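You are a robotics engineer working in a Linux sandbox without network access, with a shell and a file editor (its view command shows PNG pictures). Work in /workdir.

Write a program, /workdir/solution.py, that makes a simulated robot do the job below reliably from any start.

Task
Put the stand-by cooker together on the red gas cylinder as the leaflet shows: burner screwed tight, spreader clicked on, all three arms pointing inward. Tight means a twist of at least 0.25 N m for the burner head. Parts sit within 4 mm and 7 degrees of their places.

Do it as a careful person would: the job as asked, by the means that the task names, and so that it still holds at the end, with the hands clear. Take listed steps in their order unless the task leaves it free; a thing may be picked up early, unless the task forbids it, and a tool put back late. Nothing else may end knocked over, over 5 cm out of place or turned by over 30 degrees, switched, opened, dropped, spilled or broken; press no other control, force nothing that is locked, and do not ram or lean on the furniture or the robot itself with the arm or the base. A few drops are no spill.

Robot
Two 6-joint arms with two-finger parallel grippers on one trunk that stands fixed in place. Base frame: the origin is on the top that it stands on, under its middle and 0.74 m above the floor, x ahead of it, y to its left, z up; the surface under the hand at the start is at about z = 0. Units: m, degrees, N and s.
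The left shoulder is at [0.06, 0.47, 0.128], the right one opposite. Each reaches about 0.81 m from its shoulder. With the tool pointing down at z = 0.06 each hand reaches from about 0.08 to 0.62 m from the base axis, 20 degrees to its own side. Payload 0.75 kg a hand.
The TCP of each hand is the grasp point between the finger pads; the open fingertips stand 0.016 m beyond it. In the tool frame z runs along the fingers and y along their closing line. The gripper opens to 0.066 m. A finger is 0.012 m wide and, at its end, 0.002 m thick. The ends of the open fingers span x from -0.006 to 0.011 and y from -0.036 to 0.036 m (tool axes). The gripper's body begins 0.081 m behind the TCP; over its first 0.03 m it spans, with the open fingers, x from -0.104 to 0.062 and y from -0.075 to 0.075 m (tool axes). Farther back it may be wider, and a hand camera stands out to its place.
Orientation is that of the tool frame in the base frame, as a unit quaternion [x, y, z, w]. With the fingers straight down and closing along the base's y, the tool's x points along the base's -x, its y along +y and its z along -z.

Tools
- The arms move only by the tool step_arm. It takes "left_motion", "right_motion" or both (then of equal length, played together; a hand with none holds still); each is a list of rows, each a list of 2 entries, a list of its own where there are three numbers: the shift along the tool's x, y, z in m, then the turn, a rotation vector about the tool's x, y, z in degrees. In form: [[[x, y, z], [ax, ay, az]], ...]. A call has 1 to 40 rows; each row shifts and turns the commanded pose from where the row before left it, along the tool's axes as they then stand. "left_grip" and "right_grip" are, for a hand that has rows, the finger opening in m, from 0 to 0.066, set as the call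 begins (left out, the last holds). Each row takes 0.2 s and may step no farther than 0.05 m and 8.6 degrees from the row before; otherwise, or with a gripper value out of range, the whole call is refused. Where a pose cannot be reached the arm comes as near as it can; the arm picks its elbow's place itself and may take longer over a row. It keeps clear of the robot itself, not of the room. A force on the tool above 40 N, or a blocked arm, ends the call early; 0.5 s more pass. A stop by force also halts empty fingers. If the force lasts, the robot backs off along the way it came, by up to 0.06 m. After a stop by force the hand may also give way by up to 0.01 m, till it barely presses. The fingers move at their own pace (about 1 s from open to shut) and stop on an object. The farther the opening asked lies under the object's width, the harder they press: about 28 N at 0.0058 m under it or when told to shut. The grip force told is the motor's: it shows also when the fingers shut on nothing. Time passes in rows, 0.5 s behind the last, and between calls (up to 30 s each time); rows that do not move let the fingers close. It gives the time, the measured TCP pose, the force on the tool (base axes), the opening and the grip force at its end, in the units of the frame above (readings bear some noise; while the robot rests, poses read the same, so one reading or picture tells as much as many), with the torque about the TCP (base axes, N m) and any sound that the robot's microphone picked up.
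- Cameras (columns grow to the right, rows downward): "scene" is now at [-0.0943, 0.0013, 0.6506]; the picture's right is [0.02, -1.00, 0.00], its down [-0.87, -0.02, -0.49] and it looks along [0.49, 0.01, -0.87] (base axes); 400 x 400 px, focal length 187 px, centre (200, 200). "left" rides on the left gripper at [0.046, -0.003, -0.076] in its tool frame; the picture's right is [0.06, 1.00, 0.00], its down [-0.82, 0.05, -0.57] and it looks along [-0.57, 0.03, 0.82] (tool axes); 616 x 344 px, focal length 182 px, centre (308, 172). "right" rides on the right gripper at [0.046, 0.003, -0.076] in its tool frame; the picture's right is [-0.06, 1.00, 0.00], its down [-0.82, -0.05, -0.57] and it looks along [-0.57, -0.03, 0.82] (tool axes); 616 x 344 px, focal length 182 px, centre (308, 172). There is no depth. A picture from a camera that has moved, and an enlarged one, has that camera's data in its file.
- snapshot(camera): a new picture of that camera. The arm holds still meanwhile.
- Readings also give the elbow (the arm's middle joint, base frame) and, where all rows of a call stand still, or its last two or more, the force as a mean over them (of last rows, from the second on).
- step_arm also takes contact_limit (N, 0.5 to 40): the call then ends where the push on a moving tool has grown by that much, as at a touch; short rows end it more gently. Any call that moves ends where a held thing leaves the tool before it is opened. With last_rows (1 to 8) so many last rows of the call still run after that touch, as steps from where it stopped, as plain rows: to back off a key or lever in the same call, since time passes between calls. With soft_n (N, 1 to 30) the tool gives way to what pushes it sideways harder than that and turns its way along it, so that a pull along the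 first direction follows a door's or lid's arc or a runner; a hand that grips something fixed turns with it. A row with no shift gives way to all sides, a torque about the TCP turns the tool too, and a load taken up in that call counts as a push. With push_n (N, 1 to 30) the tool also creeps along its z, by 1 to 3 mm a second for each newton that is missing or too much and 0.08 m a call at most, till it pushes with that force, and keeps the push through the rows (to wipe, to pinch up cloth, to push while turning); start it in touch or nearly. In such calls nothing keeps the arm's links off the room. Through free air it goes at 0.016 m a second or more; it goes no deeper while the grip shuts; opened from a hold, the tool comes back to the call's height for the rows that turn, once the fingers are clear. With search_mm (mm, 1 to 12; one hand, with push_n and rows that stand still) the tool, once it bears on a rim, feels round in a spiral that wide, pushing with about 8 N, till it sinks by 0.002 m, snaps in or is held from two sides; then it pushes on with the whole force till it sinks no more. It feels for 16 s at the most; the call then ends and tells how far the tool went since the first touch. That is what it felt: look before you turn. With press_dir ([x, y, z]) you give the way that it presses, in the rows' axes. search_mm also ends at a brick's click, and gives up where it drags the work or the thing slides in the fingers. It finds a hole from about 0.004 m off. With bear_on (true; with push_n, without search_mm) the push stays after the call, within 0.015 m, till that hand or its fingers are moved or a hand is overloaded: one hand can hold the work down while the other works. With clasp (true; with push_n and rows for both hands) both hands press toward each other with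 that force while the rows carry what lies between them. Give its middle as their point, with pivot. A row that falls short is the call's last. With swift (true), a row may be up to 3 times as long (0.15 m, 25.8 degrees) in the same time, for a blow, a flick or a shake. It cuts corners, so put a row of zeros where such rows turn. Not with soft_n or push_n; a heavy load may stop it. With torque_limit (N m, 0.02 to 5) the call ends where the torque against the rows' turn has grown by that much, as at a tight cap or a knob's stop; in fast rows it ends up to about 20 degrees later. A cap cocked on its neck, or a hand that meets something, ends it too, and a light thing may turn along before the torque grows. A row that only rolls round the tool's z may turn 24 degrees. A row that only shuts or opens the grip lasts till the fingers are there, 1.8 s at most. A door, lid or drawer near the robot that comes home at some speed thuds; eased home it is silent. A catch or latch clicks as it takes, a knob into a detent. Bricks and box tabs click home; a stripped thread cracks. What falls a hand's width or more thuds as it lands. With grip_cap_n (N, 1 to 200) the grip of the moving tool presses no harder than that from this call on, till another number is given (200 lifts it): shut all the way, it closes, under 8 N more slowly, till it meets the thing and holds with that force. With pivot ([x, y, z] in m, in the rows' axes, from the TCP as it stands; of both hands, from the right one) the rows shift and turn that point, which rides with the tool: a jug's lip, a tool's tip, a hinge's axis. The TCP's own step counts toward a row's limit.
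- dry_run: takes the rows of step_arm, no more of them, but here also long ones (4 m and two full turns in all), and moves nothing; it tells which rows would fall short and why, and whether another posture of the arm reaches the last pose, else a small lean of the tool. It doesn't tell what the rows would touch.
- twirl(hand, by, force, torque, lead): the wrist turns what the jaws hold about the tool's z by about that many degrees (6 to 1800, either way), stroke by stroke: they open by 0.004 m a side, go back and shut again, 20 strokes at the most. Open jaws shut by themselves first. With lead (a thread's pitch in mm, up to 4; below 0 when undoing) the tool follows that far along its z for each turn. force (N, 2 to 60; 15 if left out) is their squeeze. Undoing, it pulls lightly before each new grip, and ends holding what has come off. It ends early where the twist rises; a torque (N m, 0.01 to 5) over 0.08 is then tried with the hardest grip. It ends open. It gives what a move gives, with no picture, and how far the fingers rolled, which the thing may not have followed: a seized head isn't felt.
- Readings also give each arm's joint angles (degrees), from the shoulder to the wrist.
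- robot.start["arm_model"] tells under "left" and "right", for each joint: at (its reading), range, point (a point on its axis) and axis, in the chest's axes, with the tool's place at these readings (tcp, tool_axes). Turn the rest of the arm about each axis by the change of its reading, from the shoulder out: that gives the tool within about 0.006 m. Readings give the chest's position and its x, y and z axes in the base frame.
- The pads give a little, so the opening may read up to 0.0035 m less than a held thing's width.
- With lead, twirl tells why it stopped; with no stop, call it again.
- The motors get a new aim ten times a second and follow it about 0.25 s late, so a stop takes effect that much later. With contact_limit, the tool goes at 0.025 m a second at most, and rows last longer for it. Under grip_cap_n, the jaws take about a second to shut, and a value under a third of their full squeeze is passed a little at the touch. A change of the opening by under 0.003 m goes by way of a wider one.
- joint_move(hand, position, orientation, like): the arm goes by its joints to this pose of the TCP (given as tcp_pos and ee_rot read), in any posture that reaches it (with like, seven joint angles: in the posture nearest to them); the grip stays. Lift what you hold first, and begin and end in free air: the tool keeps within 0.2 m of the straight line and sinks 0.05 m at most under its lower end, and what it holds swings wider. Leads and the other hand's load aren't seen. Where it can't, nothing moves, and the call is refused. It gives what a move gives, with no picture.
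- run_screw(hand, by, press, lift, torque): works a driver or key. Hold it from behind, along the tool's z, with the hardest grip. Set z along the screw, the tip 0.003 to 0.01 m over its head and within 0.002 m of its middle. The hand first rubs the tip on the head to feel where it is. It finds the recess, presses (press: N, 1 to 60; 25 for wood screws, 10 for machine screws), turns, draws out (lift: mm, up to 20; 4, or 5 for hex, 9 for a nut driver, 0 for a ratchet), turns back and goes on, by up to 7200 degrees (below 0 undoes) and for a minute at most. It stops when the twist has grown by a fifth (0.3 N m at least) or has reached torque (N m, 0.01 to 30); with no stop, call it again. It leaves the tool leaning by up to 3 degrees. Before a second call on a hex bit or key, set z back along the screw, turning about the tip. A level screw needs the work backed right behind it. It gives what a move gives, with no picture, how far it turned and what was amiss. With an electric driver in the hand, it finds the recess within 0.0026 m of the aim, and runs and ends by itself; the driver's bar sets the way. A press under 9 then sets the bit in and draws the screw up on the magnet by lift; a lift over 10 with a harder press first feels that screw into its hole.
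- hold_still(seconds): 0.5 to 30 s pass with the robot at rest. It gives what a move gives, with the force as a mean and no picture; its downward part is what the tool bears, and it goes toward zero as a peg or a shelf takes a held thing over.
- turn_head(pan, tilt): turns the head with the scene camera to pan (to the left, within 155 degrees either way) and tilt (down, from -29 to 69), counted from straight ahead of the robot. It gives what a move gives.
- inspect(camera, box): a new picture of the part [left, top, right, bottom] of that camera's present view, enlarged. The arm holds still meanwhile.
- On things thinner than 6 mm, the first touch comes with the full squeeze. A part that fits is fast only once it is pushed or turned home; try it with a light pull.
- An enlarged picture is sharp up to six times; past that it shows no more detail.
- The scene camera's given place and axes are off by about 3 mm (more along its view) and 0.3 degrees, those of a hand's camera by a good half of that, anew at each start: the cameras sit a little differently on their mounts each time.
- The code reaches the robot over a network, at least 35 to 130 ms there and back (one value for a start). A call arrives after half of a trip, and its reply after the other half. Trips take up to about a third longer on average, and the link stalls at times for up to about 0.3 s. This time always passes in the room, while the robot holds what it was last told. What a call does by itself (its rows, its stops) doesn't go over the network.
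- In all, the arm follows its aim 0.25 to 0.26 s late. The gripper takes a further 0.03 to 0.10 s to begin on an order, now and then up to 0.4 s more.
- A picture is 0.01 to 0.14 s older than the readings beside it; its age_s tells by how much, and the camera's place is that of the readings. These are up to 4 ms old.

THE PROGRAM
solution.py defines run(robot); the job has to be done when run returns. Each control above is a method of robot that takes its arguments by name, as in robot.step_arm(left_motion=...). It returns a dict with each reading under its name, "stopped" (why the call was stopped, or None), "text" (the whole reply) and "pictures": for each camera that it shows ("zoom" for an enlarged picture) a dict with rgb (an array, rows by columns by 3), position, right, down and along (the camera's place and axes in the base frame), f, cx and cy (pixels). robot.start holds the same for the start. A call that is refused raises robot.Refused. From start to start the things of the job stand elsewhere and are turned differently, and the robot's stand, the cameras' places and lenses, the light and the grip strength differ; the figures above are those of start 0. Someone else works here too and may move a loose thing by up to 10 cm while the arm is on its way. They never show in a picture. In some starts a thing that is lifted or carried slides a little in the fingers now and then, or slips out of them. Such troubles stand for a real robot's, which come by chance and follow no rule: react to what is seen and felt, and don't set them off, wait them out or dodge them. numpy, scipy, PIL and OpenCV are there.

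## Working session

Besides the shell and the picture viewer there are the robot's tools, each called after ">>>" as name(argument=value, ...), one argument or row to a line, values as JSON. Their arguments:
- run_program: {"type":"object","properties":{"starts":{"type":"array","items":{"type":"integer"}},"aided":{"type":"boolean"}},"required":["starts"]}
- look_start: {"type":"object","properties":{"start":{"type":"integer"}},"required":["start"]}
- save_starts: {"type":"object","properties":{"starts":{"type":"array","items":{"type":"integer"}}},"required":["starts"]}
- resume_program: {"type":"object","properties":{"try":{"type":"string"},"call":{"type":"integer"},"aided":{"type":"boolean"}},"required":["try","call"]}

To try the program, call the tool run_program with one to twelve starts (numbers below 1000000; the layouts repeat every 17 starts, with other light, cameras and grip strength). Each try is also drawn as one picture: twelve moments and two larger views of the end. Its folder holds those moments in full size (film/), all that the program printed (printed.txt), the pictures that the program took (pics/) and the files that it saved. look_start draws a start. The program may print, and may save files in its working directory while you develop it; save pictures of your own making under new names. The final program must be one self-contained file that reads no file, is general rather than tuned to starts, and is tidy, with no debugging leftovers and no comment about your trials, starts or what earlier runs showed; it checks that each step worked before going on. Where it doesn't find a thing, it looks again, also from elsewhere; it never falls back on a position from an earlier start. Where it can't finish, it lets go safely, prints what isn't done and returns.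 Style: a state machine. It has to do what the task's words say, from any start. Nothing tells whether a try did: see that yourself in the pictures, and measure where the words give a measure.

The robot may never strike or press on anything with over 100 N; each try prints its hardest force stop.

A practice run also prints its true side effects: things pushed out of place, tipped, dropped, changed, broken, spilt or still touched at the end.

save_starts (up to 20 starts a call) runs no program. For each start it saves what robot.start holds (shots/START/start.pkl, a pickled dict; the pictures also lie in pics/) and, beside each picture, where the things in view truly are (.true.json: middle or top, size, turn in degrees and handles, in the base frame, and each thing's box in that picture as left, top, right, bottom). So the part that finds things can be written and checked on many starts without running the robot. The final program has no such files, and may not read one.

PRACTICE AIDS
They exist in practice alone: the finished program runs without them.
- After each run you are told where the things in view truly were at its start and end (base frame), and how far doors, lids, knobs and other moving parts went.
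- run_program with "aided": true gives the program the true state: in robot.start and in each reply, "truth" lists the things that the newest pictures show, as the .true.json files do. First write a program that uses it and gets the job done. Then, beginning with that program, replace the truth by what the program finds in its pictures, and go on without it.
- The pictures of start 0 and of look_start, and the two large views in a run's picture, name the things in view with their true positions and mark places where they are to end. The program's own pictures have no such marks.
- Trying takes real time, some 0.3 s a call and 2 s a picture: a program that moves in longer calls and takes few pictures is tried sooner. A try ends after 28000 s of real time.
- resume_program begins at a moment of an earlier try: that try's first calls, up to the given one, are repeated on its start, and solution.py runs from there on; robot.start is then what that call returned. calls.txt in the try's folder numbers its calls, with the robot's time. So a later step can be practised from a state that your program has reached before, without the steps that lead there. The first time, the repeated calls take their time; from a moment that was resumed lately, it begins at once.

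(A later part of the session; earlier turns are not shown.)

View /tmp/g.png

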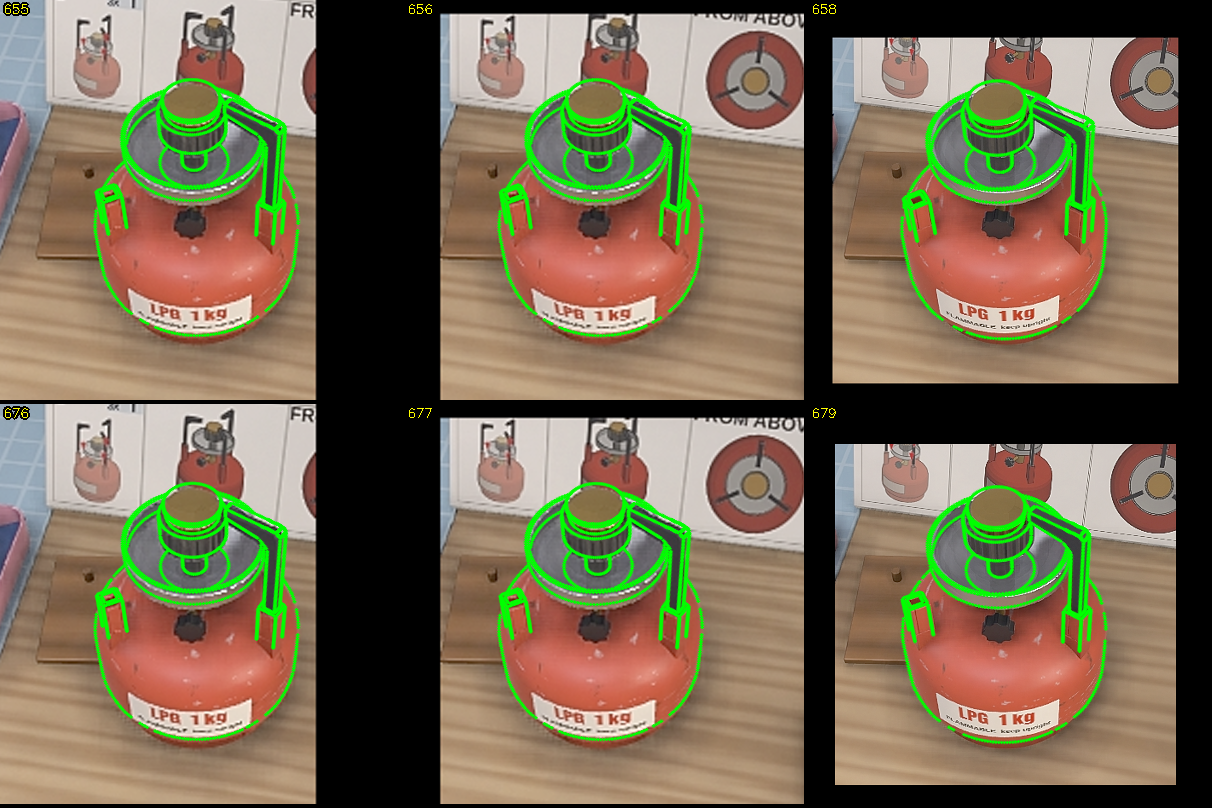

